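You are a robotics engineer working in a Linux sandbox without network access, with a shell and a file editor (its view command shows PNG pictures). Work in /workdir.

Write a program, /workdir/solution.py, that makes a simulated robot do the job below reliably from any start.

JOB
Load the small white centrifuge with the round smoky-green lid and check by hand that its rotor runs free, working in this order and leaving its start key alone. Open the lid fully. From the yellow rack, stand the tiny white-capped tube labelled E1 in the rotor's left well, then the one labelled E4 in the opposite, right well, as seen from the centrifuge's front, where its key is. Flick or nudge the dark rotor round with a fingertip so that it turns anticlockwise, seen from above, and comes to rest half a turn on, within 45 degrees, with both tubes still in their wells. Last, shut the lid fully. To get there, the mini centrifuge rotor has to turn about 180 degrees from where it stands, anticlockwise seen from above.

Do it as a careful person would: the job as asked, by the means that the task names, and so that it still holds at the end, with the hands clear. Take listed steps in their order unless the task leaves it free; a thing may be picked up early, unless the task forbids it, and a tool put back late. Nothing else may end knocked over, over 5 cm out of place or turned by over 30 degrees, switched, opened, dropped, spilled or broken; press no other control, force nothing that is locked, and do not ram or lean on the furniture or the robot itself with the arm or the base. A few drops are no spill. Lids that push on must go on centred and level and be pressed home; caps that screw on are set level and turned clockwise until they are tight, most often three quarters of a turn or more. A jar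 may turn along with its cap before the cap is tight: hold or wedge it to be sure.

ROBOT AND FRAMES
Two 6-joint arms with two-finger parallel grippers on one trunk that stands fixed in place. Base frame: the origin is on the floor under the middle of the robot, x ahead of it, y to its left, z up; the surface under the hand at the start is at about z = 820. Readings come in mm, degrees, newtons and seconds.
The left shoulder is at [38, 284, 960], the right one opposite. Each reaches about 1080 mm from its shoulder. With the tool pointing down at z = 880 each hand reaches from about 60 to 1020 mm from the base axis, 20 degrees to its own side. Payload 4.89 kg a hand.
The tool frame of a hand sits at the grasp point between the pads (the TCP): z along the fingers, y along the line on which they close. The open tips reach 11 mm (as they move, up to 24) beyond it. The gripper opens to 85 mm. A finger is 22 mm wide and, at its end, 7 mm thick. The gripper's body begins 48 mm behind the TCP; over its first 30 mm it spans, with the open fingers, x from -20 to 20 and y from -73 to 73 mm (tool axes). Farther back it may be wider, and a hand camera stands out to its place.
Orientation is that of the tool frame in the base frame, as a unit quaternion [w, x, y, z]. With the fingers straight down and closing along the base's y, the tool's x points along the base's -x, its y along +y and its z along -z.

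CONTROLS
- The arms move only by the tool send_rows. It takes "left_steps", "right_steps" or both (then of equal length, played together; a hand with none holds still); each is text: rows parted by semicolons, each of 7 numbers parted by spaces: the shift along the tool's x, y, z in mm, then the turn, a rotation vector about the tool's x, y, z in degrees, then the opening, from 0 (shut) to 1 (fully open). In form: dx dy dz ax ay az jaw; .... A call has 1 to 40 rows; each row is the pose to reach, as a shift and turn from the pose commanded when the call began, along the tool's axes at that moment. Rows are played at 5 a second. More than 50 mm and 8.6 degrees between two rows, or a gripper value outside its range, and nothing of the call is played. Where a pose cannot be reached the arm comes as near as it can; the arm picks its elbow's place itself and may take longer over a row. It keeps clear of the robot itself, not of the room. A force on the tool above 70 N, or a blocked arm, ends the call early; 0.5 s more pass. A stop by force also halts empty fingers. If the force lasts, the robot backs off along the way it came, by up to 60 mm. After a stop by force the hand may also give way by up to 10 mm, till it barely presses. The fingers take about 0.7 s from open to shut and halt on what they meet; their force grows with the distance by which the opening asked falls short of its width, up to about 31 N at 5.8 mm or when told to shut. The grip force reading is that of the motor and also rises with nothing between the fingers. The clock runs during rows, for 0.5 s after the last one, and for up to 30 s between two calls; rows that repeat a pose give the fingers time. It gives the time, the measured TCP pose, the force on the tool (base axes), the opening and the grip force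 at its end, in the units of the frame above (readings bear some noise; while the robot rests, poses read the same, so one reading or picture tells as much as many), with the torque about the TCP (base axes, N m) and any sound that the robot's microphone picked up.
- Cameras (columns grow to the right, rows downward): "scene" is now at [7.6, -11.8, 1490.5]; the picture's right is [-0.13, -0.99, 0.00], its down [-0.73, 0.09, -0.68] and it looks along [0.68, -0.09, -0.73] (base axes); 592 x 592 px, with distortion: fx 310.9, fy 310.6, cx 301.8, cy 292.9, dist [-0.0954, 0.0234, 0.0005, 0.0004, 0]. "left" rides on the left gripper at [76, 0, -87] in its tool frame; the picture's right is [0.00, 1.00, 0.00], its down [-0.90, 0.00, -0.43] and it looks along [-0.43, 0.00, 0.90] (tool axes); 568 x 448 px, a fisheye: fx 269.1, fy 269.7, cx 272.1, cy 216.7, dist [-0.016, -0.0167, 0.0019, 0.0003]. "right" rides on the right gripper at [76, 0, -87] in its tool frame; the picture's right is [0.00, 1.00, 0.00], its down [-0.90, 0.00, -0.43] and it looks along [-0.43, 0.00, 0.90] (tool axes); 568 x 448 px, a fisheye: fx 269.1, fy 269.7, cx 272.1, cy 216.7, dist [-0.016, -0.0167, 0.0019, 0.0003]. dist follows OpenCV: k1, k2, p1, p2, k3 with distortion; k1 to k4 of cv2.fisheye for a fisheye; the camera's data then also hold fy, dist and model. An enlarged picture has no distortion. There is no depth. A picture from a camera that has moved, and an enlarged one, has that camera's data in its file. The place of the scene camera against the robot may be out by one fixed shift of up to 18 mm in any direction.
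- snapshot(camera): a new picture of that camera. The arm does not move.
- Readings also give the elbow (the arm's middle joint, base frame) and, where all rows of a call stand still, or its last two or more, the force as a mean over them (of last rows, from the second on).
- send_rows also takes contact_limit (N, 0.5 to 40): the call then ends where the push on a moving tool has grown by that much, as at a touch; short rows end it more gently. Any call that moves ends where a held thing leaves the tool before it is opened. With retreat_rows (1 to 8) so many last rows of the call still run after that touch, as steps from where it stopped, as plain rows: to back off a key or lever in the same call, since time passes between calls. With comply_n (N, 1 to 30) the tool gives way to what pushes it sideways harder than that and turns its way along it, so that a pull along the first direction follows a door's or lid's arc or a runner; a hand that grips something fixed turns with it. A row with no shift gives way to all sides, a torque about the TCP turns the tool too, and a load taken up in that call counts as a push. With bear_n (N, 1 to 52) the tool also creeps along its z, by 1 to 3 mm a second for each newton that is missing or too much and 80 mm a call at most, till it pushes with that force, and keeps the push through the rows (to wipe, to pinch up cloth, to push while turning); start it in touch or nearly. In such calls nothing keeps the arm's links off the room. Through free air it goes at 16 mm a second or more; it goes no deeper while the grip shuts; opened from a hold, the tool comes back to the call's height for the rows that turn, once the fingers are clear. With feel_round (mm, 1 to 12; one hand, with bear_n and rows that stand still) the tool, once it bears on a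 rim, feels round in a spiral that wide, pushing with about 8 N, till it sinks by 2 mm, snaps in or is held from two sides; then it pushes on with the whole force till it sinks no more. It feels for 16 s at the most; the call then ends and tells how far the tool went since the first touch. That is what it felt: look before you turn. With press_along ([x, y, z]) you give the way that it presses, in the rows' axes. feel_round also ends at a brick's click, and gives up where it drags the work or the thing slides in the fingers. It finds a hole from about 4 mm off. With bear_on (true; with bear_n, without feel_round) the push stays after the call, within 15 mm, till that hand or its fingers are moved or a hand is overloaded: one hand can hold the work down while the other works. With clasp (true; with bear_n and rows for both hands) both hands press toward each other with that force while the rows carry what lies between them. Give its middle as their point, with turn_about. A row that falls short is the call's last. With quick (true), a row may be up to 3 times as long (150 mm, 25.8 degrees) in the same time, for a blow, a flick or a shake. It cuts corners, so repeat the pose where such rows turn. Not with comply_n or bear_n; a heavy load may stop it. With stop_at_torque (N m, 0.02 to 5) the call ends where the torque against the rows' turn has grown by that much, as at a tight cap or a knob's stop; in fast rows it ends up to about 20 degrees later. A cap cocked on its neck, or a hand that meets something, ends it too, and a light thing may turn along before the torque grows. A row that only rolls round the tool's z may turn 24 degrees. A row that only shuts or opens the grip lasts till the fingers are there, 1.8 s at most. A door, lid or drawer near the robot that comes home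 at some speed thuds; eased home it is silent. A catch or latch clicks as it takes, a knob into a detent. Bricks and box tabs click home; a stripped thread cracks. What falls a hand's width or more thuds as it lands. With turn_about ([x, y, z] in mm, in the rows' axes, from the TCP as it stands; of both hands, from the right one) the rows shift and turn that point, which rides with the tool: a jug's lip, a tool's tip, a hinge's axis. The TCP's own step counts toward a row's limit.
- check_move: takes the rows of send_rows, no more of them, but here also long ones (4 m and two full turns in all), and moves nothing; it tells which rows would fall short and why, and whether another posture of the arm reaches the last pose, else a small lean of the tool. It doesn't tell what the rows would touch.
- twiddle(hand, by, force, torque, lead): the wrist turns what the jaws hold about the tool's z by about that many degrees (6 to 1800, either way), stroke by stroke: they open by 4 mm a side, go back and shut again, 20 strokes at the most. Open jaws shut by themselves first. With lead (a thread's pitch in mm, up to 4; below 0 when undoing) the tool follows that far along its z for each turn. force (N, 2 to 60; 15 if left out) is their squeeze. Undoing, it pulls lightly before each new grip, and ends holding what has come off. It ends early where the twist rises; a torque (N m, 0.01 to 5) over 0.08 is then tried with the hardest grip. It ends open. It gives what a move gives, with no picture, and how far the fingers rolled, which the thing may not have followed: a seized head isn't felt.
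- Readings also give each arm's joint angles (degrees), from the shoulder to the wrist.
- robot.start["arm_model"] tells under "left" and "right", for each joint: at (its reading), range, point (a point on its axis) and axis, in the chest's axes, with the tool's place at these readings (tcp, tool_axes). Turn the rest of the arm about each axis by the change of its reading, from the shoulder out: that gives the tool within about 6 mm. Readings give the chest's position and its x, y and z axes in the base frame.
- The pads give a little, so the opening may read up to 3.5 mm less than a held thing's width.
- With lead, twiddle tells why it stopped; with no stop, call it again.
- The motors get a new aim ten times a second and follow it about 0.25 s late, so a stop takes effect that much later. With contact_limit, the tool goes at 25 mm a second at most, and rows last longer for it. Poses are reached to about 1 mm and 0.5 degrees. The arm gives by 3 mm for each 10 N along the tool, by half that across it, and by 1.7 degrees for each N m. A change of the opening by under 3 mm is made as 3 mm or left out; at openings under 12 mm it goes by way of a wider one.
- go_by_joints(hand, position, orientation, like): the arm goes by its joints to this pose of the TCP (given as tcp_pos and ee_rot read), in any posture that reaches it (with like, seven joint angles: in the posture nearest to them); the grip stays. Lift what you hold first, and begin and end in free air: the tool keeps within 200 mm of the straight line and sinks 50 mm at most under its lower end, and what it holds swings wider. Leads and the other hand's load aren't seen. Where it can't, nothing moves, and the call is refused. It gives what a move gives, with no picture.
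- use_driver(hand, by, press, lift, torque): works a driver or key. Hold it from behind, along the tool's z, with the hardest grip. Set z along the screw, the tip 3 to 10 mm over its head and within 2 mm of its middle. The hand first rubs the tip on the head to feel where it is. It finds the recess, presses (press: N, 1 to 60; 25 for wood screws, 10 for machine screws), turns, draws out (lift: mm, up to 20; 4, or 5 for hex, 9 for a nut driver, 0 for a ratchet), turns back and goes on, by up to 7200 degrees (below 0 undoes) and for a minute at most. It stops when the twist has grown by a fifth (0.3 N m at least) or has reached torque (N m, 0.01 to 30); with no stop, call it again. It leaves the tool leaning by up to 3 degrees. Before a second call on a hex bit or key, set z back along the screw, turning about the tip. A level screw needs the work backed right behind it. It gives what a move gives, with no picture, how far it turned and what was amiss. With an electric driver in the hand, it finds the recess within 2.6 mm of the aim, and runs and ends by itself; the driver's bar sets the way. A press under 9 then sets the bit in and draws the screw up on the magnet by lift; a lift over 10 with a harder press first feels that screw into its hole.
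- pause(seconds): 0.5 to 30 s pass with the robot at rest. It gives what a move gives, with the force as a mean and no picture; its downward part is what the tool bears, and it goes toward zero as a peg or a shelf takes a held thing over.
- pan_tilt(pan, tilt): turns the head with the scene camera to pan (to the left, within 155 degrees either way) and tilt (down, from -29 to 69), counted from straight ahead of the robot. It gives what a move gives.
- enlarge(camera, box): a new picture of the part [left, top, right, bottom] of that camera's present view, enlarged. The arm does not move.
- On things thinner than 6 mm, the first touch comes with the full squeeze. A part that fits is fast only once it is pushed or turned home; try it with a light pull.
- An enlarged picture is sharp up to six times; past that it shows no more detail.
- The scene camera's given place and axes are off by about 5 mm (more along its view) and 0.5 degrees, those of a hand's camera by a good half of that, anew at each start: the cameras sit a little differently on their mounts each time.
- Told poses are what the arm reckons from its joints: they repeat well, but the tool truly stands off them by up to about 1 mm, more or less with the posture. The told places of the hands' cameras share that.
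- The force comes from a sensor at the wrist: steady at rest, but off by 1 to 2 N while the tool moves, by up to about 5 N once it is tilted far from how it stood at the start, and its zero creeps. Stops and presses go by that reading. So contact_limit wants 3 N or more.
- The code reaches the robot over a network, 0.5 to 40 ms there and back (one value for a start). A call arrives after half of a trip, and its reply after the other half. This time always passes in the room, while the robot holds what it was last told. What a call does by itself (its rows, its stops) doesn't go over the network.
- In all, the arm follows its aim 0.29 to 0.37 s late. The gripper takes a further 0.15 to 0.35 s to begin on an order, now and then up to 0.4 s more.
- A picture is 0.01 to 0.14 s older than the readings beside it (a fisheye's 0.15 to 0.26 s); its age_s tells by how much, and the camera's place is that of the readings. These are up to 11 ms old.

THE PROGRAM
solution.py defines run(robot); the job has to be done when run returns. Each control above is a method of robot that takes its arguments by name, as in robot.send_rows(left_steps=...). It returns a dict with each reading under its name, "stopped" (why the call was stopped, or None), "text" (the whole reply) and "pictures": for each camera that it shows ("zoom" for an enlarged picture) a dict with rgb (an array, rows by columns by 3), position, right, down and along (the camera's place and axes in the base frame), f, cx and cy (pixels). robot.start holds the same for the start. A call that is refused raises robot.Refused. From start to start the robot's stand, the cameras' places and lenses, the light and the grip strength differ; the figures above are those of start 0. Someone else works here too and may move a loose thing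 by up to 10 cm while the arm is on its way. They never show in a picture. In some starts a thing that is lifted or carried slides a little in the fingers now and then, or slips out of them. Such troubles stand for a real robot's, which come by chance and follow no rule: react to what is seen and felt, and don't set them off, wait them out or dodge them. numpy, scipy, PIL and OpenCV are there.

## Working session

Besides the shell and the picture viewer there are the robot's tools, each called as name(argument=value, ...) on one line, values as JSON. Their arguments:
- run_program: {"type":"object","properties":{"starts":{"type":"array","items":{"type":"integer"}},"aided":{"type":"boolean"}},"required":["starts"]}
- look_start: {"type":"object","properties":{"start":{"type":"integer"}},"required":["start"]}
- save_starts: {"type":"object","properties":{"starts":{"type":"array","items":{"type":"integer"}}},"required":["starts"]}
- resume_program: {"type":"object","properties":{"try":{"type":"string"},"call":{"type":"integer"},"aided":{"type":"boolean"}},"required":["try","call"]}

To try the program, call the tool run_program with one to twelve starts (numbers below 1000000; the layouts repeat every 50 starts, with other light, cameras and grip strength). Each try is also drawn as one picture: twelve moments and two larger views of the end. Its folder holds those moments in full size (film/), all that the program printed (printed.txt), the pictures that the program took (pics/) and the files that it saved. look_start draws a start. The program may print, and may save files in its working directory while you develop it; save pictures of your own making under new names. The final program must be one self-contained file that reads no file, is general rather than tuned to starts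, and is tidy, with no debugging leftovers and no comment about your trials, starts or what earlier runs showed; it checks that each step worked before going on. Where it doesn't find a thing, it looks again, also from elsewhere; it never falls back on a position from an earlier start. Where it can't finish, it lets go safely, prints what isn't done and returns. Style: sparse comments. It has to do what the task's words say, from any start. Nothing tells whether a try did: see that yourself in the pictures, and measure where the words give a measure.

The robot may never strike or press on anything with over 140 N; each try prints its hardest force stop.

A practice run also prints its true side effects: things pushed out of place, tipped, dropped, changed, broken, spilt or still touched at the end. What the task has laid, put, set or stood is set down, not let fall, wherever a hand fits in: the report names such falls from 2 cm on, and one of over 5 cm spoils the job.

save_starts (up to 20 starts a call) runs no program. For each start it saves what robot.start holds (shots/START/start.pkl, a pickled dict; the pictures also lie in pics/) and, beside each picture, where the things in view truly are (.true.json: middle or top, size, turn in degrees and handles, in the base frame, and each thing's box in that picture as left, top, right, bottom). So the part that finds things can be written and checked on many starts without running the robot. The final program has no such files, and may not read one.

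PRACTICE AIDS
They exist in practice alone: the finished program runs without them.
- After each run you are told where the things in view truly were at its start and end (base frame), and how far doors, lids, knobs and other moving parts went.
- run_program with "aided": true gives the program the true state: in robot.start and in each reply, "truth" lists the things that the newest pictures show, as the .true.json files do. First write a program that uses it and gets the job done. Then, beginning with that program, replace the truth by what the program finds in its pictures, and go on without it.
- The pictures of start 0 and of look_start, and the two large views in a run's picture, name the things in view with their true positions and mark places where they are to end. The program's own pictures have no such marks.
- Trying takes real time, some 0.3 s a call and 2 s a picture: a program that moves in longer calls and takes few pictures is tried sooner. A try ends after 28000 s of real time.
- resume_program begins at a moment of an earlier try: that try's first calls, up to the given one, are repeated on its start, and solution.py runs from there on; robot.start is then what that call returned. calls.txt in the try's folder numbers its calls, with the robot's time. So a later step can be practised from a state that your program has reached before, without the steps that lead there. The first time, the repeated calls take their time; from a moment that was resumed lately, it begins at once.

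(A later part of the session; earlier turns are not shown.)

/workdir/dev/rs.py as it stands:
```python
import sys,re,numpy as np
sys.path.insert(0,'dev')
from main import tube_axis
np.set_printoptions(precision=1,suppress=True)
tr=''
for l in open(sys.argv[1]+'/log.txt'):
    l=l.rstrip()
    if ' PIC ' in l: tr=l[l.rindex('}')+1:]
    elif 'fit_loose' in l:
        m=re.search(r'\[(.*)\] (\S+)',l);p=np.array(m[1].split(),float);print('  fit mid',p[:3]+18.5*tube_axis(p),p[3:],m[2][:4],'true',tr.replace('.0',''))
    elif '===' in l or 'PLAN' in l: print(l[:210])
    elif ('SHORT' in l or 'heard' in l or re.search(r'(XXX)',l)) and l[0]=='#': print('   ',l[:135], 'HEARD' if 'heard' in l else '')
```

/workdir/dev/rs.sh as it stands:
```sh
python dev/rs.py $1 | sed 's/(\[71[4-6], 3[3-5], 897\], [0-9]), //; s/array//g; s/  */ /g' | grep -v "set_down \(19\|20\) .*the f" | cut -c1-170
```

```bash
cd /workdir && sh dev/rs.sh runs/030_start36 | grep -v "thud HEARD" | cut -c1-130
```

```text
=== DROP (-112, 36, 192)
 fit mid [598.9 13.5 827.3] [450.5 -15. ] 0.72 true [([599, 14, 826], 88)]
 fit mid [598.8 13.5 826.1] [87.3 6.8] 0.73 true [([599, 14, 826], 88)]
 PLAN None
 fit mid [598.7 13.2 826. ] [86.8 0. ] 0.80 true [([599, 14, 826], 88)]
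 fit mid [598.7 13.5 825.9] [87.4 -5.2] 0.85 true [([599, 14, 826], 88)]
 PLAN (([589.74, 13.39, 842.7 ]), 'z', ([ 0.13, -0.01, -0.99]), 'y', ([0.05, 1. , 0. ]), 49.7, 'own', ([ -6.79, -17.92, 17.23]))
 #50 l set_down 20 to [436.2 17. 833.3] err [-0.1 -0.1 10.5] f [-0.1 0.3 0.3] o 51.2 t 258.0 SHORT stopped in row 11 (left hand): 
 fit mid [436. 11.4 827.3] [-0.1 6.6] 0.76 true [([437, 11, 826], 88)]
 fit mid [436. 11.1 826. ] [-0. 1.9] 0.88 true [([437, 11, 826], 88)]
 PLAN (([408.04, 11.1 , 845.94]), 'z', ([ 0.71, -0. , -0.71]), 'y', ([0., 1., 0.]), 13.0, 'own', ([ 7. , 0. , 20.38]))
 #78 l set_down 19 to [460.6 -9.5 867.6] err [ 0.2 -0.2 7.4] f [ 1.1 3.5 -1.3] o 12.8 t 324.1 SHORT stopped in row 14 (left hand):
 fit mid [461.1 9.5 848.4] [-4.1 89.4] 0.80 true [([461, 10, 846], 0)]
 fit mid [460.8 9.5 846.1] [300. 90.3] 0.80 true [([461, 10, 846], 0)]
 PLAN (([460.83, 9.45, 876.5 ]), 'z', ([ 0., 0., -1.]), 'y', ([0., 1., 0.]), 13.0, 'own', ([ 0. , 0. , 11.88]))
=== LENGTH 54.879283468702006
=== DROP (-120, -22, 192)
 fit mid [594. -22.3 848.1] [-28.4 89.7] 0.83 true [([594, -22, 846], 0)]
 fit mid [593.9 -22.4 845.6] [303.2 90.1] 0.79 true [([594, -22, 846], 0)]
 PLAN (([593.95, -22.41, 876. ]), 'z', ([ 0., 0., -1.]), 'y', ([0.03, 1. , 0. ]), 13.0, 'own', ([ 0. , 0. , 11.88]))
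=== LENGTH 55.17990525183297
=== DROP (-95, 36, 192)
 fit mid [619.6 34.9 889.4] [ 0. 90.] 0.91 true [([620, 36, 891], 1)]
 fit mid [619. 34.8 888.5] [ 0. 90.] 0.95 true [([620, 36, 891], 1)]
 PLAN (([619.03, 34.76, 918.91]), 'z', ([ 0., 0., -1.]), 'y', ([0., 1., 0.]), 13.0, 'own', ([ 0. , 0. , 11.88]))
=== LENGTH 54.87000000000019
=== DROP (-86, -27, 110)
 fit mid [630. -28.3 889.2] [ 0. 90.] 0.95 true [([630, -27, 891], 1)]
 fit mid [629.4 -28.2 888.5] [ 0. 90.] 0.96 true [([630, -27, 891], 1)]
 PLAN (([629.35, -28.17, 918.93]), 'z', ([ 0., 0., -1.]), 'y', ([0., 1., 0.]), 13.0, 'own', ([ 0. , 0. , 11.88]))
=== LENGTH 54.95
=== DROP (-140, 38, 192)
 fit mid [593.5 61.6 828. ] [285.1 3.6] 0.81 true [([594, 62, 826], 88)]
 fit mid [593.6 61.8 825.5] [285.2 1.8] 0.86 true [([594, 62, 826], 88)]
 PLAN (([587.8 , 83.02, 846.88]), 'z', ([ 0., 0., -1.]), 'y', ([0.97, 0.26, 0. ]), 13.0, 'own', ([-3.5 , -0. , 20.38]))
 #211 l set_down 19 to [413.9 9.3 840.2] err [0.5 0.4 5. ] f [-0.1 -0.4 0.1] o 12.8 t 593.7 SHORT stopped in row 16 (left hand): t
 fit mid [437.7 10. 827.6] [-0.3 6.1] 0.79 true [([438, 10, 826], 88)]
 fit mid [437.5 10. 826.4] [-0.2 1.8] 0.89 true [([438, 10, 826], 88)]
 PLAN (([409.58, 10.07, 846.36]), 'z', ([ 0.71, -0. , -0.71]), 'y', ([0., 1., 0.]), 13.0, 'own', ([ 7. , -0. , 20.38]))
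 #239 l set_down 20 to [460.6 -9.6 867.2] err [0.4 0.1 7.1] f [ 0.9 3.6 -0.6] o 12.8 t 658.1 SHORT stopped in row 15 (left hand): 
 fit mid [460. 10.7 848.7] [-11.7 89.7] 0.80 true [([460, 11, 846], 0)]
 fit mid [459.9 10.4 845.7] [350.5 89.4] 0.80 true [([460, 11, 846], 0)]
 PLAN (([459.76, 10.47, 876.06]), 'z', ([ 0., 0., -1.]), 'y', ([-0.01, 1. , 0. ]), 13.0, 'own', ([ 0. , 0. , 11.88]))
 #264 l take 7 to [ 459.8 10.5 1012. ] err [ 0. -0.2 -4.3] f [-0.4 -0.6 -0.1] o 0.0 t 711.6 SHORT stopped in row 6 (left hand): th
=== LENGTH 55.31786226131841
=== DROP (-75, 36, 192)
 fit mid [556.2 25. 838.7] [88.8 10.8] 0.46 true [([425, 10, 826], 88)]
 fit mid [719.5 34.5 883.5] [17.8 80.7] 0.46 true [([425, 10, 826], 88)]
 fit mid [425.5 9.9 825.8] [-3.7 10.9] 0.77 true [([425, 10, 826], 88)]
 fit mid [424.6 10. 826.1] [-4.2 0.8] 0.85 true [([425, 10, 826], 88)]
 PLAN (([396.69, 12.09, 845.86]), 'z', ([ 0.71, -0.05, -0.71]), 'y', ([0.07, 1. , 0. ]), 13.0, 'own', ([ 7. , -0. , 20.38]))
 #306 l set_down 20 to [461.3 -9.8 867.2] err [ 0.5 -0.2 7.6] f [ 0.8 2.9 -0.9] o 12.8 t 802.4 SHORT stopped in row 14 (left hand)
 fit mid [461. 10. 847.8] [-3.1 89.4] 0.80 true [([461, 10, 846], 0)]
 fit mid [460.8 10. 845.4] [29.3 89.2] 0.80 true [([461, 10, 846], 0)]
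 PLAN (([460.59, 9.88, 875.8 ]), 'z', ([ 0., 0., -1.]), 'y', ([0.01, 1. , 0. ]), 13.0, 'own', ([ 0. , 0. , 11.88]))
=== LENGTH 55.37629895119773
=== DROP (-20, -33, 192)
 fit mid [694.4 -33.8 898.9] [19.6 89.1] 0.81 true [([695, -33, 897], 0)]
 fit mid [694.4 -33.8 897.8] [-10.4 88.8] 0.89 true [([695, -33, 897], 0)]
 PLAN (([694. , -33.7, 928.2]), 'z', ([ 0., 0., -1.]), 'y', ([-0.34, 0.94, 0. ]), 13.0, 'own', ([ 0. , 0. , 11.88]))
=== LENGTH 55.270525526113595
 #362 l insert 21 to [714.5 -34.4 924. ] err [ 0.1 -0.5 4.5] f [-0.4 -0.7 0.2] o 12.8 t 914.6 SHORT stopped in row 19 (left hand):
=== STAND True
```

```bash
cd /workdir; wc dev/main.py; sed -n 1,420p dev/main.py
```

```text
  883  5118 42088 dev/main.py
"""Loads the mini centrifuge with tubes E1 and E4, nudges its rotor half a turn and shuts the lid.

The left hand does the work; the right one holds the light machine down while the lid's catch is pulled open.
Lengths are in mm and angles in degrees. A thing's pose is (x, y, z, yaw) of its middle on the bench; the
machine's x runs from its front to its hinge.
"""
from itertools import product

import cv2
import numpy as np
from scipy.ndimage import map_coordinates
from scipy.spatial.transform import Rotation

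X, Y, Z = np.eye(3)
BENCH = 820.0
HINGE = np.array([78.0, 0.0, 112.0])
LID_RADIUS = 71.4
LEDGE = np.array([-85.0, -36.0, 45.0])
HANDLE_BAR = np.array([-41.0, 0.0, 140.0])
TUBE_LENGTH = 49.7
CAP_WIDTH = 13.0
# Holds on a loose tube: how far from the cap's middle, the width there, and the opening to come down with.
SIDE_HOLDS = [(0, CAP_WIDTH, 23), (18, 10.6, 21)]
END_HOLDS = [(18, TUBE_LENGTH, 60), (9, TUBE_LENGTH, 78), (27, TUBE_LENGTH, 78)]
CAP_IN_RACK = 53.7
CAP_IN_WELL = 101.7
FINGERTIP = 24.0
CARRY = BENCH + 192
PARK = {'left': (430.0, 330.0, 1200.0), 'right': (430.0, -330.0, 1200.0)}


class Trouble(Exception):
    pass


def turn(axis, degrees):
    return Rotation.from_rotvec(np.multiply.outer(np.radians(degrees), axis)).as_matrix()


def pointing(heading=0.0, lean=0.0):
    """Tool axes with the fingers down, then leaning forward toward the heading."""
    return turn(Z, heading) @ turn(Y, -lean) @ np.diag([-1.0, 1.0, -1.0])


def placed(poses):
    """Gives the map from a thing's own points to the base frame, for one pose or many."""
    poses = np.asarray(poses, float)
    spin = np.swapaxes(turn(Z, poses[..., 3]), -1, -2)
    origin = poses[:, None, :3] if poses.ndim > 1 else poses[:3]
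    return lambda points: points @ spin + origin


def within(pose, points):
    return np.moveaxis((points - pose[:3]) @ turn(Z, pose[3]), -1, 0)


def tube_axis(poses):
    """A loose tube's pose is the middle of its cap, then the heading and the dip toward its foot."""
    return turn(Z, poses[..., 3]) @ turn(Y, poses[..., 4]) @ X


def on_lid(machine, angle, points):
    return placed(machine)((points - HINGE) @ np.swapaxes(turn(Y, angle), -1, -2) + HINGE)


def apart(a, b):
    return np.linalg.norm(np.subtract(a[:2], b[:2]))


def spread(half, step):
    return np.arange(-half, half + step / 2, step)


def grid(centre, *offsets):
    return np.add(centre, np.stack(np.meshgrid(*offsets, indexing='ij'), -1).reshape(-1, len(offsets)))


# Seeing: known outlines are laid over a picture and shifted until they lie on its edges.

def project(camera, points):
    axes = np.array([camera['right'], camera['down'], camera['along']])
    x, y, z = np.moveaxis((points - camera['position']) @ axes.T, -1, 0)
    if camera.get('model') == 'fisheye':
        r = np.hypot(x, y) + 1e-9
        angle = np.arctan2(r, z)
        gain = angle * np.polyval([*camera['dist'][3::-1], 1], angle ** 2) / r
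    else:
        gain = 1 / np.maximum(z, 1)
        if camera.get('model'):
            gain = gain * np.polyval([*camera['dist'][1::-1], 1], (x * x + y * y) * gain ** 2)
    return camera['f'] * gain * x + camera['cx'], camera.get('fy', camera['f']) * gain * y + camera['cy']


class View:
    def __init__(self, picture, offset=0.0):
        self.origin = np.array(picture['position']) + offset
        self.camera = dict(picture, position=self.origin)
        rgb = cv2.GaussianBlur(picture['rgb'].astype(np.float32), (0, 0), 1.0)
        r, g, b = np.moveaxis(np.log(rgb + 8), -1, 0)
        lit = g >= np.median(g)
        red, blue = (c - g - np.median((c - g)[lit]) for c in (r, b))
        self.layers = {'light': g, 'white': b, 'pale': np.log(rgb[..., 2] + 40),
                       'teal': np.maximum(-red - 1.5 * np.abs(blue), 0),
                       'yellow': np.maximum(-blue - 2 * np.abs(red - 0.15), 0)}

    def sample(self, layer, points):
        u, v = project(self.camera, points)
        return map_coordinates(self.layers[layer], [v, u], order=1, cval=np.nan)

    def score(self, outline, place, gap):
        """How well (-1 to 1) the outline's inner side stands out from its outer side, a gap away from it."""
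        votes = []
        for points, normals, layer, contrast in outline:
            inner, outer = (self.sample(layer, place(points + side * gap * normals)) for side in (-1, 1))
            votes.append(np.nan_to_num(np.tanh((inner - outer) / contrast)))
        return np.concatenate(votes, -1).mean(-1)

    def best(self, outline, poses, gap, placing=placed):
        parts = np.array_split(poses, len(poses) // 2000 + 1)
        scores = np.concatenate([self.score(outline, placing(part), gap) for part in parts])
        return poses[scores.argmax()], scores.max()

    def refine(self, outline, pose, gaps, rates, placing=placed):
        moves = grid(0, *[[0, -rate, rate] if rate else [0] for rate in rates])
        for gap in gaps:
            for step in (gap / 2, gap / 5):
                for _ in range(12):
                    before = pose
                    pose, score = self.best(outline, pose + step * moves, gap, placing)
                    if np.array_equal(pose, before):
                        break
        return pose, score


class Stereo(View):
    """Several views of a loose tube, whose outline is turned to face each of them."""

    def __init__(self, views, taken):
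        self.views, self.taken = views, taken

    def score(self, outline, poses, gap):
        scores, along = [], tube_axis(poses)
        for view in self.views:
            sight = poses[:, :3] - view.origin
            side = np.cross(along, sight) * np.copysign(1, np.sum(along * sight, 1))[:, None]
            side /= np.linalg.norm(side, axis=1)[:, None]
            frame = np.stack([along, side, np.cross(along, side)], 1)
            scores.append(view.score(outline, lambda points: points @ frame + poses[:, None, :3], gap))
        core = np.array([poses[:, :3] + down * along for down in (0, 18, 37)])
        free = np.linalg.norm(core[:, :, None] - self.taken, axis=-1).min((0, 2)) > 12
        return np.mean(scores, 0) * free * (core[..., 2].min(0) > BENCH)


def circle(centre, radius, count, layer, contrast, middle=0.0, half=180.0):
    normals = turn(Z, middle + half * np.linspace(-1, 1, 2 * count + 1)[1::2]) @ X
    return np.add(centre, radius * normals), normals, layer, contrast


def lines(ends, count, layer, contrast):
    """Straight edges, each with its inner side on the left."""
    points = np.concatenate([np.linspace(a, b, count) for a, b in ends])
    normals = np.repeat([np.cross(np.subtract(b, a), Z) for a, b in ends], count, 0)
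    return points, normals / np.linalg.norm(normals, axis=1)[:, None], layer, contrast


def box(centre, half_x, half_y, count, layer, contrast):
    corners = np.add(centre, np.array([[1, -1, 0], [1, 1, 0], [-1, 1, 0], [-1, -1, 0]]) * [half_x, half_y, 0])
    sides = zip(corners, np.roll(corners, -1, 0))
    return lines([(0.9 * a + 0.1 * b, 0.1 * a + 0.9 * b) for a, b in sides], count, layer, contrast)


def tube_end(x, radius, side):
    around = turn(X, spread(70, 20)) @ Z * side
    return x * X + radius * around, around + around[:, 2:] * X, 'pale', 0.3


LID = [circle([0, 0, 113.5], LID_RADIUS, 72, 'teal', 0.1)]
BODY = [lines([([-100, 65, 38], [-100, -65, 38])], 36, 'light', 0.6),
        lines([([-90, -75, 38], [-30, -75, 38]), ([-30, 75, 38], [-90, 75, 38])], 12, 'light', 0.6),
        box([77.5, 0, 114], 3, 22, 4, 'light', 0.6)]
WELLS = turn(Z, [90, 270, 0, 180]) @ X * 34 + 74 * Z  # left, right, back, front
HUB = [circle([0, 0, 81.5], 8, 28, 'light', 0.8)]
HOLES = grid(0, [-10.25, 10.25], [-30.75, -10.25, 10.25, 30.75], [22])
RACK_RIM = [box([0, 0, 20], 21, 45, 14, 'yellow', 0.6)]
RACK = [box(hole, 6.25, 6.25, 4, 'light', -0.4) for hole in HOLES]
CAP = [circle([0, 0, 0], 6.5, 48, 'white', 0.5)]
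BLOB = [circle([0, 0, 0], 6.5, 10, 'pale', 0.3)]
AROUND = turn(X, np.arange(0, 360, 15)) @ Z
CAP_TOP = [(6.2 * AROUND - 6.5 * X, AROUND, 'light', 0.08)]
TUBE = [tube_end(-6.5, 6.5, -1), tube_end(6.5, 6.5, 1), tube_end(43.5, 5.3, 1),
        lines([([-5, -6.5, 0], [5, -6.5, 0]), ([5, 6.5, 0], [-5, 6.5, 0])], 6, 'pale', 0.3),
        lines([([9, -5.3, 0], [42, -5.3, 0]), ([42, 5.3, 0], [9, 5.3, 0])], 10, 'pale', 0.25)]
LETTER = [[(50, 5), (7, 5), (7, 55), (50, 55)], [(7, 29), (47, 29)]]
LABELS = {'E1': LETTER + [[(68, 15), (88, 5), (88, 55)], [(67, 55), (105, 55)]],
          'E4': LETTER + [[(96, 55), (96, 5), (92, 5), (64, 43), (109, 43)]]}


def fit_machine(view, near):
    pose, _ = view.best(LID, grid(near, spread(80, 4), spread(80, 4), [0], [0]), 5)
    pose, _ = view.best(BODY, grid([*pose[:2], BENCH, 0], [0], [0], [0], spread(180, 2)), 5)
    return view.refine(LID + BODY, pose, (5, 2.5, 1.2), (1, 1, 1.5, 0.7))


def fit_rotor(view, near, filled=0, radius=12):
    outline = HUB + [circle(well, 6, 28, 'light', -0.5) for well in WELLS[filled:]]
    swing = spread(90 if filled == 2 else 45, 3)
    pose, _ = view.best(outline, grid(near, spread(radius, 2), spread(radius, 2), [0], swing), 1.5)
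    return view.refine(outline, pose, (1.5, 0.8, 0.4), (1, 1, 0 if filled else 3, 1.7))


def fit_rack(view, near):
    pose, _ = view.best(RACK_RIM, grid([*near[:2], BENCH, 0], spread(60, 4), spread(60, 4), [0], spread(90, 7.5)), 5)
    pose, _ = view.best(RACK, grid(pose, spread(8, 2), spread(8, 2), [0], spread(6, 3)), 2.5)
    return view.refine(RACK, pose, (2, 1, 0.5), (1, 1, 0, 1.5))


def fit_cap(view, near):
    pose, _ = view.best(CAP, grid([*near, 0], spread(5, 1), spread(5, 1), [0], [0]), 1.2)
    pose, score = view.refine(CAP, pose, (1.0, 0.5), (1, 1, 0, 0))
    return pose[:3], score


def fit_loose(views, spots):
    """Finds a tube, standing, leaning or lying, whose cap is at one of the spots."""
    spots = np.c_[spots, np.zeros((len(spots), 2))]
    scores = np.concatenate([views.score(BLOB, part, 3) for part in np.array_split(spots, 40)])
    likely, fits = spots[scores.argsort()[-200:], None], []
    for dip in range(0, 91, 15):
        ways = grid(0, [0], [0], [0], np.arange(0, 360, 10), [dip])
        pose, _ = views.best(TUBE, (likely + ways).reshape(-1, 5), 2.5, np.asarray)
        for start in (pose, np.array([*pose[:3] + 37 * tube_axis(pose), pose[3] + 180, -dip])):
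            fits.append(views.refine(TUBE, start, (2, 1.2, 0.7), (1, 1, 2, 2, 3), np.asarray))
    pose, score = max(fits, key=lambda fit: fit[1])
    on_ledge = spots[abs(spots[:, 2] - BENCH - 89) < 3] + [0, 0, 0, 0, 90]
    if score < 0.6 and len(on_ledge):
        # Against the white machine, only the top of the cap stands out.
        top, _ = views.best(CAP_TOP, on_ledge, 1.8, np.asarray)
        top, top_score = views.refine(CAP_TOP, top, (1.2, 0.7), (1, 1, 1, 0, 0), np.asarray)
        if top_score > 0.75:
            return top, top_score
    return pose, score


def bearing(view, point):
    return np.degrees(np.arctan2(*(view.origin - point)[1::-1]))


def fit_foot(view, near):
    """Finds the lower rim of the held tube, taking it to be as high as near."""
    rim = [circle([0, 0, 0], 5.2, 40, 'light', 0.3, bearing(view, near), 85)]
    pose, _ = view.best(rim, grid([*near, 0], spread(12, 0.4), spread(2, 0.4), [0], [0]), 0.6)
    pose, score = view.refine(rim, pose, (0.4,), (1, 1, 0, 0))
    return pose[:3], score


def fit_lid(view, machine):
    def hinged(angles):
        return lambda points: on_lid(machine, angles[:, 0], points)
    angle, _ = view.best(LID, grid(50, spread(54, 2)), 5, hinged)
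    angle, score = view.refine(LID, angle, (3, 1.5), (0.5,), hinged)
    return angle[0], score


def read_label(view, cap):
    """Unrolls the label under a cap; gives the text that it shows, or None."""
    toward = bearing(view, cap)
    sheet = cap + turn(Z, toward + spread(85, 1)) @ X * 5.3 + np.arange(-10, -25, -0.1)[:, None, None] * Z
    strips = [np.nan_to_num(np.exp(view.sample('light', sheet + aside * turn(Z, toward) @ Y))).astype(np.float32)
              for aside in spread(2.4, 0.4)]
    likeness = []
    for text, strokes in LABELS.items():
        pattern = np.ones((76, 120), np.float32)
        cv2.polylines(pattern, [np.int32(np.add(stroke, (4, 8))) for stroke in strokes], False, 0, 10)
        pattern = cv2.GaussianBlur(pattern, (0, 0), 2.5)
        likeness.append((max(cv2.matchTemplate(s, pattern, cv2.TM_CCOEFF_NORMED).max() for s in strips), text))
    (other, _), (top, text) = sorted(likeness)[-2:]
    return text if top > 0.72 and top > other + 0.1 else None


def bench_points(step):
    return grid([680, 0, BENCH], spread(330, step), spread(540, step), [0])


def yellow_spots(view):
    """Middles of the yellow things on the bench that are about as large as the rack."""
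    points = bench_points(3) + 15 * Z
    mask = np.nan_to_num(view.sample('yellow', points)).reshape(len(spread(330, 3)), -1) > 0.4
    mask = cv2.morphologyEx(mask.astype(np.uint8), cv2.MORPH_CLOSE, np.ones((7, 7), np.uint8))
    count, parts = cv2.connectedComponents(mask)
    spots = [points[parts.ravel() == k] for k in range(1, count)]
    return [spot.mean(0) for spot in spots if 1500 < 9 * len(spot) < 12000]


def finger_reach(opening):
    return FINGERTIP - 13 * (opening / 85) ** 2.5


def gripper_points(width, opening):
    """The room, in tool axes, that the gripper and its camera need to shut on something this wide."""
    parts = [grid(0, spread(77, 14) + 25, spread(45, 15), np.arange(-76, -200, -14))]
    for back in (0, 3, 7, 13, 20, 28, 36, 44, 56, 68, 80, 93):
        outer = min(opening / 2 + np.interp(back, (6, 7, 36, 44, 93), (7, 12, 12, 24, 63)), 73)
        across = np.linspace(width / 2, outer, 5)
        parts.append(grid(0, spread(1, 0.5) * (11 if back < 40 else 20), [*across, *-across],
                          [finger_reach(width) - back]))
    return np.concatenate(parts)


class Arm:
    def __init__(self, robot, hand):
        self.robot, self.hand = robot, hand
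        self.note(robot.start)
        self.aim_pos, self.aim_rot = self.pos, self.rot
        self.jaw = min(1.0, self.opening / 85)
        self.lens = robot.start['pictures'][hand]
        self.mount = {key: self.rot.T @ self.lens[key] for key in ('right', 'down', 'along')}
        self.eye = self.rot.T @ (self.lens['position'] - self.pos)
        self.eye_error = np.zeros(3)

    def note(self, reply):
        w, x, y, z = reply[self.hand + '_ee_rot']
        self.rot = Rotation.from_quat([x, y, z, w]).as_matrix()
        self.pos = np.array(reply[self.hand + '_tcp_pos'], float)
        self.force = np.array(reply[self.hand + '_ft_force'], float)
        self.opening = reply[self.hand + '_opening']
        self.clicked = 'click' in reply['text']

    def play(self, poses, loaded=False, **limits):
        """Plays poses (position, axes) as rows; tells whether the last was reached. A loaded hand may lag."""
        rows = []
        for pos, rot in poses:
            shift = self.aim_rot.T @ (pos - self.aim_pos)
            twist = Rotation.from_matrix(self.aim_rot.T @ rot).as_rotvec(degrees=True)
            rows.append(' '.join('%.3f' % value for value in (*shift, *twist, self.jaw)))
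        reply = self.robot.send_rows(**{self.hand + '_steps': '; '.join(rows)}, **limits)
        self.note(reply)
        pos, rot = poses[-1]
        miss = Rotation.from_matrix(rot.T @ self.rot).as_rotvec()
        reached = not reply['stopped'] and (loaded or np.linalg.norm(self.pos - pos) < 4 and np.linalg.norm(miss) < 0.03)
        # Rows count from the commanded pose, which is not told: keep its estimate close to the readings.
        trust = 1.0 if not reached else 0.0 if loaded else 0.5
        self.aim_pos = pos + trust * (self.pos - pos)
        self.aim_rot = rot @ Rotation.from_rotvec(trust * miss).as_matrix()
        return reached

    def reach(self, pos, rot=None, jaw=None, step=30.0, hold=1, **limits):
        start, base = self.aim_pos, self.aim_rot
        twist = Rotation.from_matrix(base.T @ (base if rot is None else rot)).as_rotvec()
        count = int(np.ceil(max(1, np.linalg.norm(pos - start) / step, np.degrees(np.linalg.norm(twist)) / 7)))
        poses = [(start + k * (pos - start), base @ Rotation.from_rotvec(k * twist).as_matrix())
                 for k in np.minimum(np.arange(1, count + hold + 1) / count, 1)]
        self.jaw = self.jaw if jaw is None else jaw
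        return all(self.play(poses[k:k + 40], **limits) for k in range(0, len(poses), 40))

    def go(self, pos, rot=None, **options):
        if not self.reach(pos, rot, **options):
            raise Trouble('the %s hand did not get to %s' % (self.hand, np.round(pos).tolist()))

    def grip(self, jaw):
        self.reach(self.aim_pos, jaw=jaw, hold=4, loaded=True)

    def look(self, point=None, radius=0.0):
        """A picture from the hand; with a point, enlarged to show that radius around it."""
        if point is None:
            picture = self.robot.snapshot(camera=self.hand)['pictures'][self.hand]
        else:
            camera = dict(self.lens, position=self.pos + self.rot @ (self.eye + self.eye_error))
            camera.update({key: self.rot @ axis for key, axis in self.mount.items()})
            size = np.array(self.lens['rgb'].shape[1::-1])
            half = min(camera['f'] * np.arctan(radius / np.linalg.norm(point - camera['position'])), 0.45 * size[1])
            centre = np.clip(project(camera, point), half, size - half - 1)
            frame = [int(edge) for edge in (*(centre - half), *(centre + half))]
            picture = self.robot.enlarge(camera=self.hand, box=frame)['pictures']['zoom']
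        return View(picture, self.rot @ self.eye_error)

    def rise(self):
        if self.aim_pos[2] < CARRY - 1:
            self.go(np.array([*self.aim_pos[:2], CARRY]))

    def park(self):
        self.rise()
        self.go(np.array(PARK[self.hand]), pointing())


class Job:
    def __init__(self, robot):
        self.robot = robot
        self.hand, self.helper = Arm(robot, 'left'), Arm(robot, 'right')
        self.machine = self.rotor = self.rack = self.start_yaw = self.picked_at = None
        self.filled, self.other_caps = 0, []

    def at(self, *point):
        return placed(self.machine)(np.array(point, float))

    def facing(self, heading=0.0, lean=0.0):
        return pointing(self.machine[3] + heading, lean)

    def scene_views(self):
        for pan, tilt in ((0, 42), (25, 45), (-25, 45), (0, 58)):
            self.robot.pan_tilt(pan=pan, tilt=tilt)
            yield View(self.robot.snapshot(camera='scene')['pictures']['scene'])

    def survey(self, fit, near, stand, height, radius):
        """Views a thing with the wrist turned three ways, which also shows how the camera is off its mount."""
        poses, rots = [], []
        for heading in (60, -60, 0):
            self.hand.go(stand, pointing(heading), jaw=1)
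            pose, score = fit(self.hand.look(near[:3] + height * Z, radius), near)
            if score < 0.5:
                return None
            poses.append(pose)
            rots.append(self.hand.rot)
        poses = np.array(poses)
        system = np.vstack([np.c_[np.eye(2), -rot[:2, :2]] for rot in rots])
        found = np.linalg.lstsq(system, poses[:, :2].ravel(), rcond=None)[0]
        if np.abs(system @ found - poses[:, :2].ravel()).max() > 1.5:
            return None
        self.hand.eye_error += [*found[2:], poses[:, 2].mean() - BENCH]
        return np.array([*found[:2], BENCH, np.median(poses[:, 3])])
```

```bash
cd /workdir; sed -n 420,860p dev/main.py
```

```text
    def find_machine(self):
        self.hand.park()
        self.helper.park()
        for view in self.scene_views():
            points = bench_points(6)
            near, score = view.best(LID, np.c_[points, np.zeros(len(points))], 9)
            if score > 0.35:
                self.machine = self.survey(fit_machine, near, near[:3] + [-30, 0, 212], 87, 130)
                if self.machine is not None:
                    return
                self.hand.park()
        raise Trouble('the centrifuge is not to be seen')

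    def machine_stayed(self):
        pose, score = fit_machine(self.hand.look(self.at(-10, 0, 87), 130), self.machine)
        return score > 0.45 and apart(pose, self.machine) < 3 and abs(pose[3] - self.machine[3]) < 3

    def lid_angle(self):
        for stand, heading in ((None, 0), ((-130, 30, 265), -10), ((-150, 90, 250), -30)):
            if stand:
                self.hand.go(self.at(*stand), self.facing(heading, 40))
            angle, score = fit_lid(self.hand.look(), self.machine)
            if score > 0.24:
                return angle
        raise Trouble('the lid is not to be seen')

    def hold_down(self, depth):
        """Presses the right fingertips on the ledge before the bowl."""
        rot = self.facing(68, 50)
        spot = self.at(*LEDGE) - FINGERTIP * rot[:, 2] + 8 * Z
        self.helper.go(spot + [-60, -90, 130], pointing(30, 20), jaw=0)
        if not (self.machine_stayed() and self.helper.reach(spot + [0, -5, 22], rot, contact_limit=5)):
            return False
        if not self.machine_stayed():
            return False
        self.helper.reach(spot - 8 * Z, rot, step=3, contact_limit=4)
        if abs(self.helper.pos[2] - spot[2]) > 5:
            return False
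        return self.helper.reach(self.helper.aim_pos - depth * Z, step=2, hold=2, loaded=True)

    def handle(self, angle):
        """One finger lies under the handle's bar and the other on it."""
        rot = self.facing(0, 58 - angle) @ turn(Z, 90)
        return on_lid(self.machine, angle, HANDLE_BAR) - 12 * rot[:, 2], rot

    def unlatch(self):
        """Pulls the lid out of its catch and raises it until a finger fits under it."""
        hand = self.hand
        pos, rot = self.handle(0)
        hand.go(pos - 55 * rot[:, 2], rot, jaw=0.2)
        if hand.reach(pos, rot, step=5, contact_limit=4):
            rest = hand.force
            hand.grip(0)
            if 4 < hand.opening < 12:
                pulled = hand.play([self.handle(a) for a in np.linspace(1, 15, 20)], True, contact_limit=40)
                if pulled and np.linalg.norm(hand.force - rest) < 11:
                    hand.play([self.handle(a) for a in np.linspace(18, 40, 8)], True)
                elif hand.opening > 4:
                    hand.reach(pos, rot, step=2, loaded=True)
            hand.grip(0.2)
        hand.reach(hand.aim_pos - 38 * hand.rot[:, 2], step=10)

    def under_lid(self, angle, back=0.0):
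        rot = self.facing(0, 75)
        tip = on_lid(self.machine, angle, HINGE - 135 * X) - (3 + back) * turn(Z, self.machine[3]) @ X
        return tip - FINGERTIP * rot[:, 2], rot

    def lift_helper(self):
        self.helper.reach(self.helper.aim_pos + [0, -8, 40])
        self.helper.go(self.helper.aim_pos + [-60, -90, 100], pointing(30, 20))
        self.helper.park()

    def open_lid(self):
        for depth in (12, 16, 16, 16):
            self.find_machine()
            held = self.hold_down(depth)
            if held:
                self.unlatch()
            self.lift_helper()
            if held:
                self.hand.go(self.at(-100, 0, 262), self.facing(0, 30))
                self.hand.go(*self.under_lid(26, 45), jaw=0)
                angle = self.lid_angle()
                if angle > 20:
                    break
                self.hand.go(self.at(-130, 0, 262), self.facing(0, 30))
        else:
            raise Trouble('the lid does not come out of its catch')
        for _ in range(3):
            start = min(angle - 14, 84)
            self.hand.go(*self.under_lid(start, 45))
            self.hand.play([self.under_lid(start, back) for back in (30, 15)]
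                           + [self.under_lid(a) for a in np.arange(start, 95, 3)])
            self.hand.play([self.under_lid(a) for a in np.arange(95, 106, 0.6)], contact_limit=3)
            self.hand.go(*self.under_lid(100, 70))
            angle = self.lid_angle()
            if angle > 97:
                return
        raise Trouble('the lid does not stay fully open')

    def see_rotor(self, expected_turn=0.0):
        """Updates the rotor's pose; if it is not where it was, searches more widely from higher up."""
        for stand, radius in ((None, 12), ((-25, 0, 200), 30), ((-70, 0, 240), 110)):
            if stand:
                self.hand.go(self.at(*stand), pointing())
            view = self.hand.look(self.at(0, 0, 80), 56 + radius)
            pose, score = fit_rotor(view, self.rotor + [0, 0, 0, expected_turn], self.filled, radius)
            if score > 0.52:
                self.rotor = np.array([*pose[:2], BENCH, pose[3]])
                self.machine[:2] = pose[:2]
                return view
        raise Trouble('the rotor is not to be seen')

    def find_rotor(self):
        self.rotor = self.machine.copy()
        for shift in (0, -15, 10):
            self.hand.go(self.at(-40, 0, 210), pointing(), jaw=1)
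            self.see_rotor()
            pose = self.survey(fit_rotor, self.rotor, self.at(shift, 0, 165), 70, 65)
            if pose is not None:
                self.rotor, self.machine[:2], self.start_yaw = pose, pose[:2], pose[3]
                return
        raise Trouble('the wells are not to be made out')

    def tubes_stand(self, expected_turn=0.0):
        for shift in (0, -20):
            self.hand.go(self.at(shift, 0, 170), pointing(), jaw=1)
            view = self.see_rotor(0 if shift else expected_turn)
            if all(fit_cap(view, cap)[1] > 0.45 for cap in self.caps_in_wells()):
                return True
        return False

    def rack_places(self):
        if self.rack is not None:
            yield self.rack
        self.hand.park()
        for view in self.scene_views():
            spots = [spot for spot in yellow_spots(view) if apart(spot, self.machine) < 350]
            yield from sorted(spots, key=lambda spot: apart(spot, self.machine))
            self.hand.park()

    def see_rack(self, near):
        """Gives a view from above if the rack is there, and updates its pose."""
        middle = np.array([*near[:2], BENCH])
        self.hand.rise()
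        if not self.hand.reach(middle + (CARRY - BENCH) * Z, pointing(), jaw=1):
            return None
        self.hand.go(middle + 150 * Z, pointing())
        view = self.hand.look(middle + 30 * Z, 95)
        rack, score = fit_rack(view, near)
        if score < 0.55:
            return None
        self.rack = rack
        return view

    def find_tube(self, label):
        """Gives the top of the cap of the tube with this label."""
        for near in self.rack_places():
            view, rack = self.see_rack(near), self.rack
            if view is None:
                continue
            holes = placed(rack)(HOLES * [1, 1, 0] + CAP_IN_RACK * Z)
            caps = [cap for cap, score in (fit_cap(view, hole) for hole in holes) if score > 0.55]
            for heading in rack[3] + np.array([0, 30, -30]) if caps else ():
                self.hand.go(rack[:3] + turn(Z, heading) @ [-50, 0, 104], pointing(heading, 25))
                view = self.hand.look(rack[:3] + 30 * Z, 58)
                for cap in caps:
                    if read_label(view, cap) == label:
                        self.other_caps = [within(rack, other) for other in caps if other is not cap]
                        return cap
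        raise Trouble('tube %s is not to be found in the yellow rack' % label)

    def take(self, pos, rot, width=CAP_WIDTH):
        """Comes down on a tube and lifts it; tells whether the fingers shut on it."""
        hand, jaw = self.hand, self.hand.jaw
        if hand.reach(pos + 27 * Z, rot, contact_limit=4) and hand.reach(pos, rot, step=3, contact_limit=4):
            hand.grip(0)
        held = self.holding(width)
        if held:
            self.picked_at = hand.pos, rot
        else:
            hand.grip(jaw)
        hand.reach(hand.aim_pos + 27 * Z, step=6)
        hand.reach(np.array([*pos[:2], CARRY]), step=20)
        return held

    def holding(self, width=CAP_WIDTH):
        return self.hand.jaw == 0 and abs(self.hand.opening - width) < 4

    def pick(self, label):
        """Takes the tube by its cap; gives how far its foot lies beyond the TCP."""
        for _ in range(4):
            cap = self.find_tube(label)
            rot = pointing(self.rack[3])
            self.hand.go(cap + 42 * Z, rot, jaw=0.4)
            cap, score = fit_cap(self.hand.look(cap - 12 * Z, 30), cap)
            if score > 0.55 and self.take(cap + 5 * Z, rot):
                return self.picked_at[0][2] - cap[2] + TUBE_LENGTH
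        raise Trouble('tube %s could not be picked up' % label)

    def caps_in_wells(self):
        return placed(self.rotor)(WELLS[:self.filled] * [1, 1, 0] + CAP_IN_WELL * Z)

    def known_caps(self):
        return [*self.caps_in_wells(), *map(placed(self.rack), self.other_caps)]

    def look_round(self, middle, radius, height):
        """Three views of a place, with the hand keeping away from the open lid."""
        x, y, _ = within(self.machine, middle)
        views = []
        for heading in (55, -55, 0):
            self.hand.go(self.at(min(x + 30, -10), y, height), pointing(heading), jaw=1)
            views.append(self.hand.look(middle, radius))
        return Stereo(views, [self.at(0, 0, 78), *(cap - 8 * Z for cap in self.known_caps())])

    def find_loose(self, places):
        for place in places:
            self.hand.rise()
            views = self.look_round(place + 30 * Z, 150, 215)
            spots = grid(place, spread(110, 2.5), spread(110, 2.5), np.arange(7, 100, 6))
            tube, score = fit_loose(views, spots[spots[:, 2] < self.relief(spots) + TUBE_LENGTH])
            if score > 0.52:
                views = self.look_round(tube[:3] + 18 * tube_axis(tube), 50, max(140, tube[2] - BENCH + 75))
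                tube, score = fit_loose(views, grid(tube[:3], spread(8, 2), spread(8, 2), spread(12, 3)))
                if score > 0.6:
                    tube[2] = max(tube[2], BENCH + CAP_WIDTH / 2)
                    return tube
        raise Trouble('a tube has slipped out and is not to be seen')

    def relief(self, points):
        """How high things stand under these points, with a margin around each."""
        (x, y, _), (u, v, _) = within(self.machine, points), within(self.rack, points)
        r = np.hypot(x, y)
        parts = [(45, (abs(x + 7) < 95) & (abs(y) < 77)), (40, (abs(x + 100) < 7) & (abs(y - 35) < 13)),
                 (52, r < 73), (112, abs(r - 68.5) < 5), (82, r < 10), (280, (abs(x - 105) < 40) & (abs(y) < 77)),
                 (22, (abs(u) < 23) & (abs(v) < 48))]
        for top in (*placed(self.rotor)(WELLS), *self.known_caps()):
            parts.append((top[2] - BENCH, np.linalg.norm((points - top)[:, :2], axis=1) < 10))
        return BENCH + np.max([height * inside for height, inside in parts], 0)

    def open_spot(self):
        return placed(self.rack)(-80 * X)

    def plan_grasp(self, tube, failed):
        """Of the grasps that touch nothing else, gives the one with the fingers most nearly along the tube."""
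        axis, grasps = tube_axis(tube), []
        leans = spread(45 if apart(tube, self.open_spot()) < 70 else 15, 7.5)
        for heading, lean in product((tube[3] + np.arange(0, 180, 5)) % 180 - 90, leans):
            rot = pointing(heading, lean)
            _, across, along = axis @ rot
            skew = np.degrees(np.arcsin(min(abs(across), np.sqrt(abs(1 - across ** 2)))))
            if skew > 6 or any(np.trace(rot.T @ other) > 2.9 for other in failed):
                continue
            holds = SIDE_HOLDS if abs(across) < 0.5 else END_HOLDS
            for (down, width, opening), aside, bite in product(holds, spread(10.5, 3.5), (1.5, 2.5, 3.5, 5, 7, 12)):
                pos = tube[:3] + down * axis - rot @ [aside, 0, finger_reach(width) - bite]
                cost = abs(aside) - bite + down + opening + abs(lean) + abs(heading) / 5 + 2 * skew
                merit = 30 * along * (along > 0.65) + min(bite, 11 - abs(aside)) - cost / 15
                grasps.append((merit, pos, rot, width, opening))
        for _, pos, rot, width, opening in sorted(grasps, key=lambda grasp: -grasp[0]):
            points = pos + gripper_points(width, opening) @ rot.T
            if (points[:, 2] > self.relief(points) + 0.8).all():
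                return pos, rot, width, opening
        return None

    def draw_rack(self):
        """Draws the rack a little away from the machine with one finger, to make room between them."""
        rot = pointing(self.rack[3] + 90)
        above, behind, drawn = placed(self.rack)(np.array([[-16, -6, 150], [-16, -6, 27], [-50, -6, 27]]))
        self.hand.go(above, rot, jaw=1)
        if self.hand.reach(behind, step=6, contact_limit=3):
            self.hand.reach(drawn, step=3, contact_limit=6)
            self.hand.reach(self.hand.aim_pos + 0.1 * (behind - drawn))

    def set_down(self, foot, axis):
        """Stands the held tube before the rack if the grasp allows, else lays it there with its foot toward the rack."""
        hand, upright = self.hand, axis[2] > 0.65
        rots = pointing(*grid(0, spread(90, 15), spread(60, 1)).T)
        rot = rots[np.argmax(rots @ axis @ (-Z if upright else X) + rots[:, :, 2] @ [0.0005, 0, -0.01])]
        pos = self.open_spot() + (0 if upright else 6) * Z - rot @ foot
        if hand.reach(np.array([*pos[:2], CARRY]), rot, step=20) and hand.reach(pos + 12 * Z, contact_limit=3):
            hand.reach(pos - 6 * Z, step=1, contact_limit=3)
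        hand.grip(hand.opening / 85 + 0.25)

    def retrieve(self):
        """Works a tube that has slipped out upright, a grasp at a time, then takes it as pick does."""
        places = [self.at(x, y, 0) for x, y in ((-130, 0), (-30, 0), (-270, 0), (-170, -170), (-170, 170))]
        failed = []
        for _ in range(8):
            self.see_rack(self.rack)
            tube = self.find_loose(places)
            places.insert(0, np.array([*tube[:2], BENCH]))
            grasp = self.plan_grasp(tube, failed)
            if grasp is None:
                if apart(tube, self.rack) > 90 or apart(self.rack, self.machine) > 160:
                    break
                self.draw_rack()
                continue
            pos, rot, width, opening = grasp
            self.hand.rise()
            self.hand.go(np.array([*pos[:2], CARRY]), rot, jaw=opening / 85)
            if self.take(pos, rot, width):
                axis = tube_axis(tube) @ rot
                foot = (tube[:3] - self.picked_at[0]) @ rot + (TUBE_LENGTH - 6.5) * axis
                if axis[2] > 0.99 and width == CAP_WIDTH:
                    return foot[2]
                self.set_down(foot, axis)
                places.insert(0, self.open_spot())
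            else:
                failed.append(rot)
        raise Trouble('a tube has slipped out and could not be picked up again')

    def insert(self, length):
        """Lowers the held tube into the next well; a touch on the rim shows how far it really sticks out."""
        hand, rot = self.hand, pointing()
        for offset in [(0, 0)] * 4 + [(0.8, 0), (-0.8, 0), (0, 0.8), (0, -0.8), (1.6, 0), (-1.6, 0)]:
            well = placed(self.rotor)(WELLS[self.filled])
            if apart(hand.pos, well) <= 12 or hand.reach(np.array([*well[:2], CARRY]), rot, step=20):
                hand.reach(well + (length + 27) * Z, rot, step=5, contact_limit=3)
            if not self.holding():
                break
            view = self.see_rotor()
            well = placed(self.rotor)(WELLS[self.filled])
            if apart(hand.pos, well) > 12:
                continue
            foot, score = fit_foot(view, hand.pos + length * hand.rot[:, 2])
            held = hand.rot.T @ (foot - hand.pos) if score > 0.5 else length * Z
            entry = well + (*offset, 0) - rot @ held
            if hand.reach(entry + 4 * Z, rot, step=4, contact_limit=3):
                hand.reach(entry - 25 * Z, rot, step=1.5, contact_limit=3)
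            depth = entry[2] - hand.pos[2]
            if depth > 12:
                break
            length -= depth
            hand.reach(hand.aim_pos + 8 * Z)
        else:
            raise Trouble('the tube does not go into its well')
        hand.grip(0.27)
        hand.go(np.array([*hand.aim_pos[:2], max(hand.aim_pos[2], BENCH + 150)]), step=15)

    def load(self, label):
        if self.rotor is None:
            self.find_rotor()
        for attempt in range(4):
            self.insert(self.retrieve() if attempt else self.pick(label))
            self.filled += 1
            if self.tubes_stand():
                return
            self.filled -= 1
        raise Trouble('tube %s does not stand in its well' % label)

    def behind_sleeve(self, direction, height):
        tip = self.rotor[:3] + turn(Z, direction) @ X * 31 + height * Z
        return tip + FINGERTIP * Z, pointing(direction - 180)

    def spin(self):
        """Nudges an empty sleeve along, a quarter turn at a time; it runs 28 degrees ahead of the fingertip."""
        for _ in range(5):
            left = self.start_yaw + 180 - self.rotor[3]
            if left < 12:
                break
            first = (self.rotor[3] - 75) % 180 + 75
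            last = min(first + left, first + 95, 275)
            self.hand.go(*self.behind_sleeve(first - 36, 145), jaw=0)
            self.hand.go(*self.behind_sleeve(first - 36, 112))
            if self.hand.reach(*self.behind_sleeve(first - 36, 70), step=4, contact_limit=3):
                self.hand.play([self.behind_sleeve(a, 70) for a in np.linspace(first - 36, last - 29, 26)[1:]])
                self.hand.reach(*self.behind_sleeve(last - 34, 70))
                expected = last - first
            else:
                expected = 0
            self.hand.go(np.array([*self.hand.aim_pos[:2], BENCH + 170]))
            if not self.tubes_stand(expected):
                raise Trouble('a tube has left its well')
        if abs(self.start_yaw + 180 - self.rotor[3]) > 35:
            raise Trouble('the rotor has turned by %.0f degrees' % (self.rotor[3] - self.start_yaw))

    def hook(self, angle, back=0.0):
        """The shut fingers lie slantwise behind the left edge of the lid."""
        outward = turn(Z, -75) @ -X
        upright = turn(Z, self.machine[3]) @ turn(Y, 100)
        along, across = upright @ (Z - outward) / 2 ** 0.5, -upright @ (Z + outward) / 2 ** 0.5
        edge = on_lid(self.machine, angle, np.array([-4, 0, 115]) + LID_RADIUS * outward)
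        return edge - 16 * across - (8 + back) * along, np.c_[across, np.cross(along, across), along]

    def over_lid(self, angle):
        """The lower edge of the shut fingertips lies on the lid, before its handle."""
        rot = self.facing(0, 48 - 0.4 * angle)
        return on_lid(self.machine, angle, np.array([-64, 0, 116])) - rot @ [11, 0, FINGERTIP], rot

    def shut_lid(self):
        hand = self.hand
        hand.go(self.at(-30, 60, 220), pointing(), jaw=0)
        hand.go(*self.hook(100, 70))
        angle = 100
        for _ in range(3):
            start = min(angle + 6, 100)
            hand.go(*self.hook(start, 70))
            if hand.reach(*self.hook(start), step=5, contact_limit=4):
                hand.play([self.hook(a) for a in np.linspace(start, 45, 20)[1:]], contact_limit=8)
            hand.go(hand.aim_pos - 70 * hand.rot[:, 2])
            angle = self.lid_angle()
            if angle < 52:
                break
        else:
            raise Trouble('the lid does not come forward')
        hand.go(self.at(-110, 70, 280), self.facing(-20, 40))
        for _ in range(3):
            pos, rot = self.over_lid(angle + 12)
            hand.go(pos - 30 * rot[:, 2], rot)
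            hand.play([(pos, rot)] + [self.over_lid(a) for a in np.arange(angle + 9, 7, -2.5)], contact_limit=8)
            rest, clicked = hand.force, False
            for a in np.arange(6, -7, -0.8):
                hand.reach(*self.over_lid(a), hold=0, step=5, loaded=True)
                clicked |= hand.clicked
                if clicked and a < 0 or np.linalg.norm(hand.force - rest) > 42:
                    break
            pos, rot = self.over_lid(0)
            hand.reach(pos, rot, step=3, loaded=True)
            hand.go(pos - 25 * rot[:, 2], rot, step=8)
            hand.go(self.at(-75, 0, 205), self.facing(0, 30))
            angle = self.lid_angle()
            if angle < (4 if clicked else 1):
                return
        raise Trouble('the lid does not click shut')

    def put_back(self):
        hand, (pos, rot) = self.hand, self.picked_at
        for spot in (hand.aim_pos, pos):
            hand.reach(np.array([*spot[:2], CARRY]))
        for offset in grid(0, [0, -1.5, 1.5, -3, 3], [0, -1.5, 1.5], [0]):
            hand.reach(pos + offset + 40 * Z, rot)
            hand.reach(pos + offset - 2 * Z, rot, step=3, contact_limit=3)
            if hand.pos[2] < pos[2] + 10:
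                break
        hand.grip(0.4)

    def clear(self):
        if self.picked_at and self.holding():
            self.put_back()
```

```bash
cd /workdir; sed -n '860,$p' dev/main.py
```

```text
            self.put_back()
        elif self.hand.jaw == 0 and self.hand.opening > 4:
            self.hand.grip(0.2)
        for arm in (self.hand, self.helper):
            if apart(arm.pos, PARK[arm.hand]) > 10:
                arm.reach(arm.aim_pos - 60 * arm.rot[:, 2])
                arm.reach(np.array(PARK[arm.hand]), pointing())


def run(robot):
    job = Job(robot)
    steps = [('open the lid', job.open_lid),
             ('stand E1 in the left well', lambda: job.load('E1')),
             ('stand E4 in the right well', lambda: job.load('E4')),
             ('turn the rotor half a turn', job.spin),
             ('shut the lid', job.shut_lid)]
    try:
        while steps:
            steps[0][1]()
            steps.pop(0)
        print('Done: both tubes are loaded, the rotor ran free for half a turn and the lid is shut.')
    except (Trouble, robot.Refused) as trouble:
        print('Stopped because %s. Not done: %s.' % (trouble, '; '.join(name for name, _ in steps)))
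    job.clear()
```

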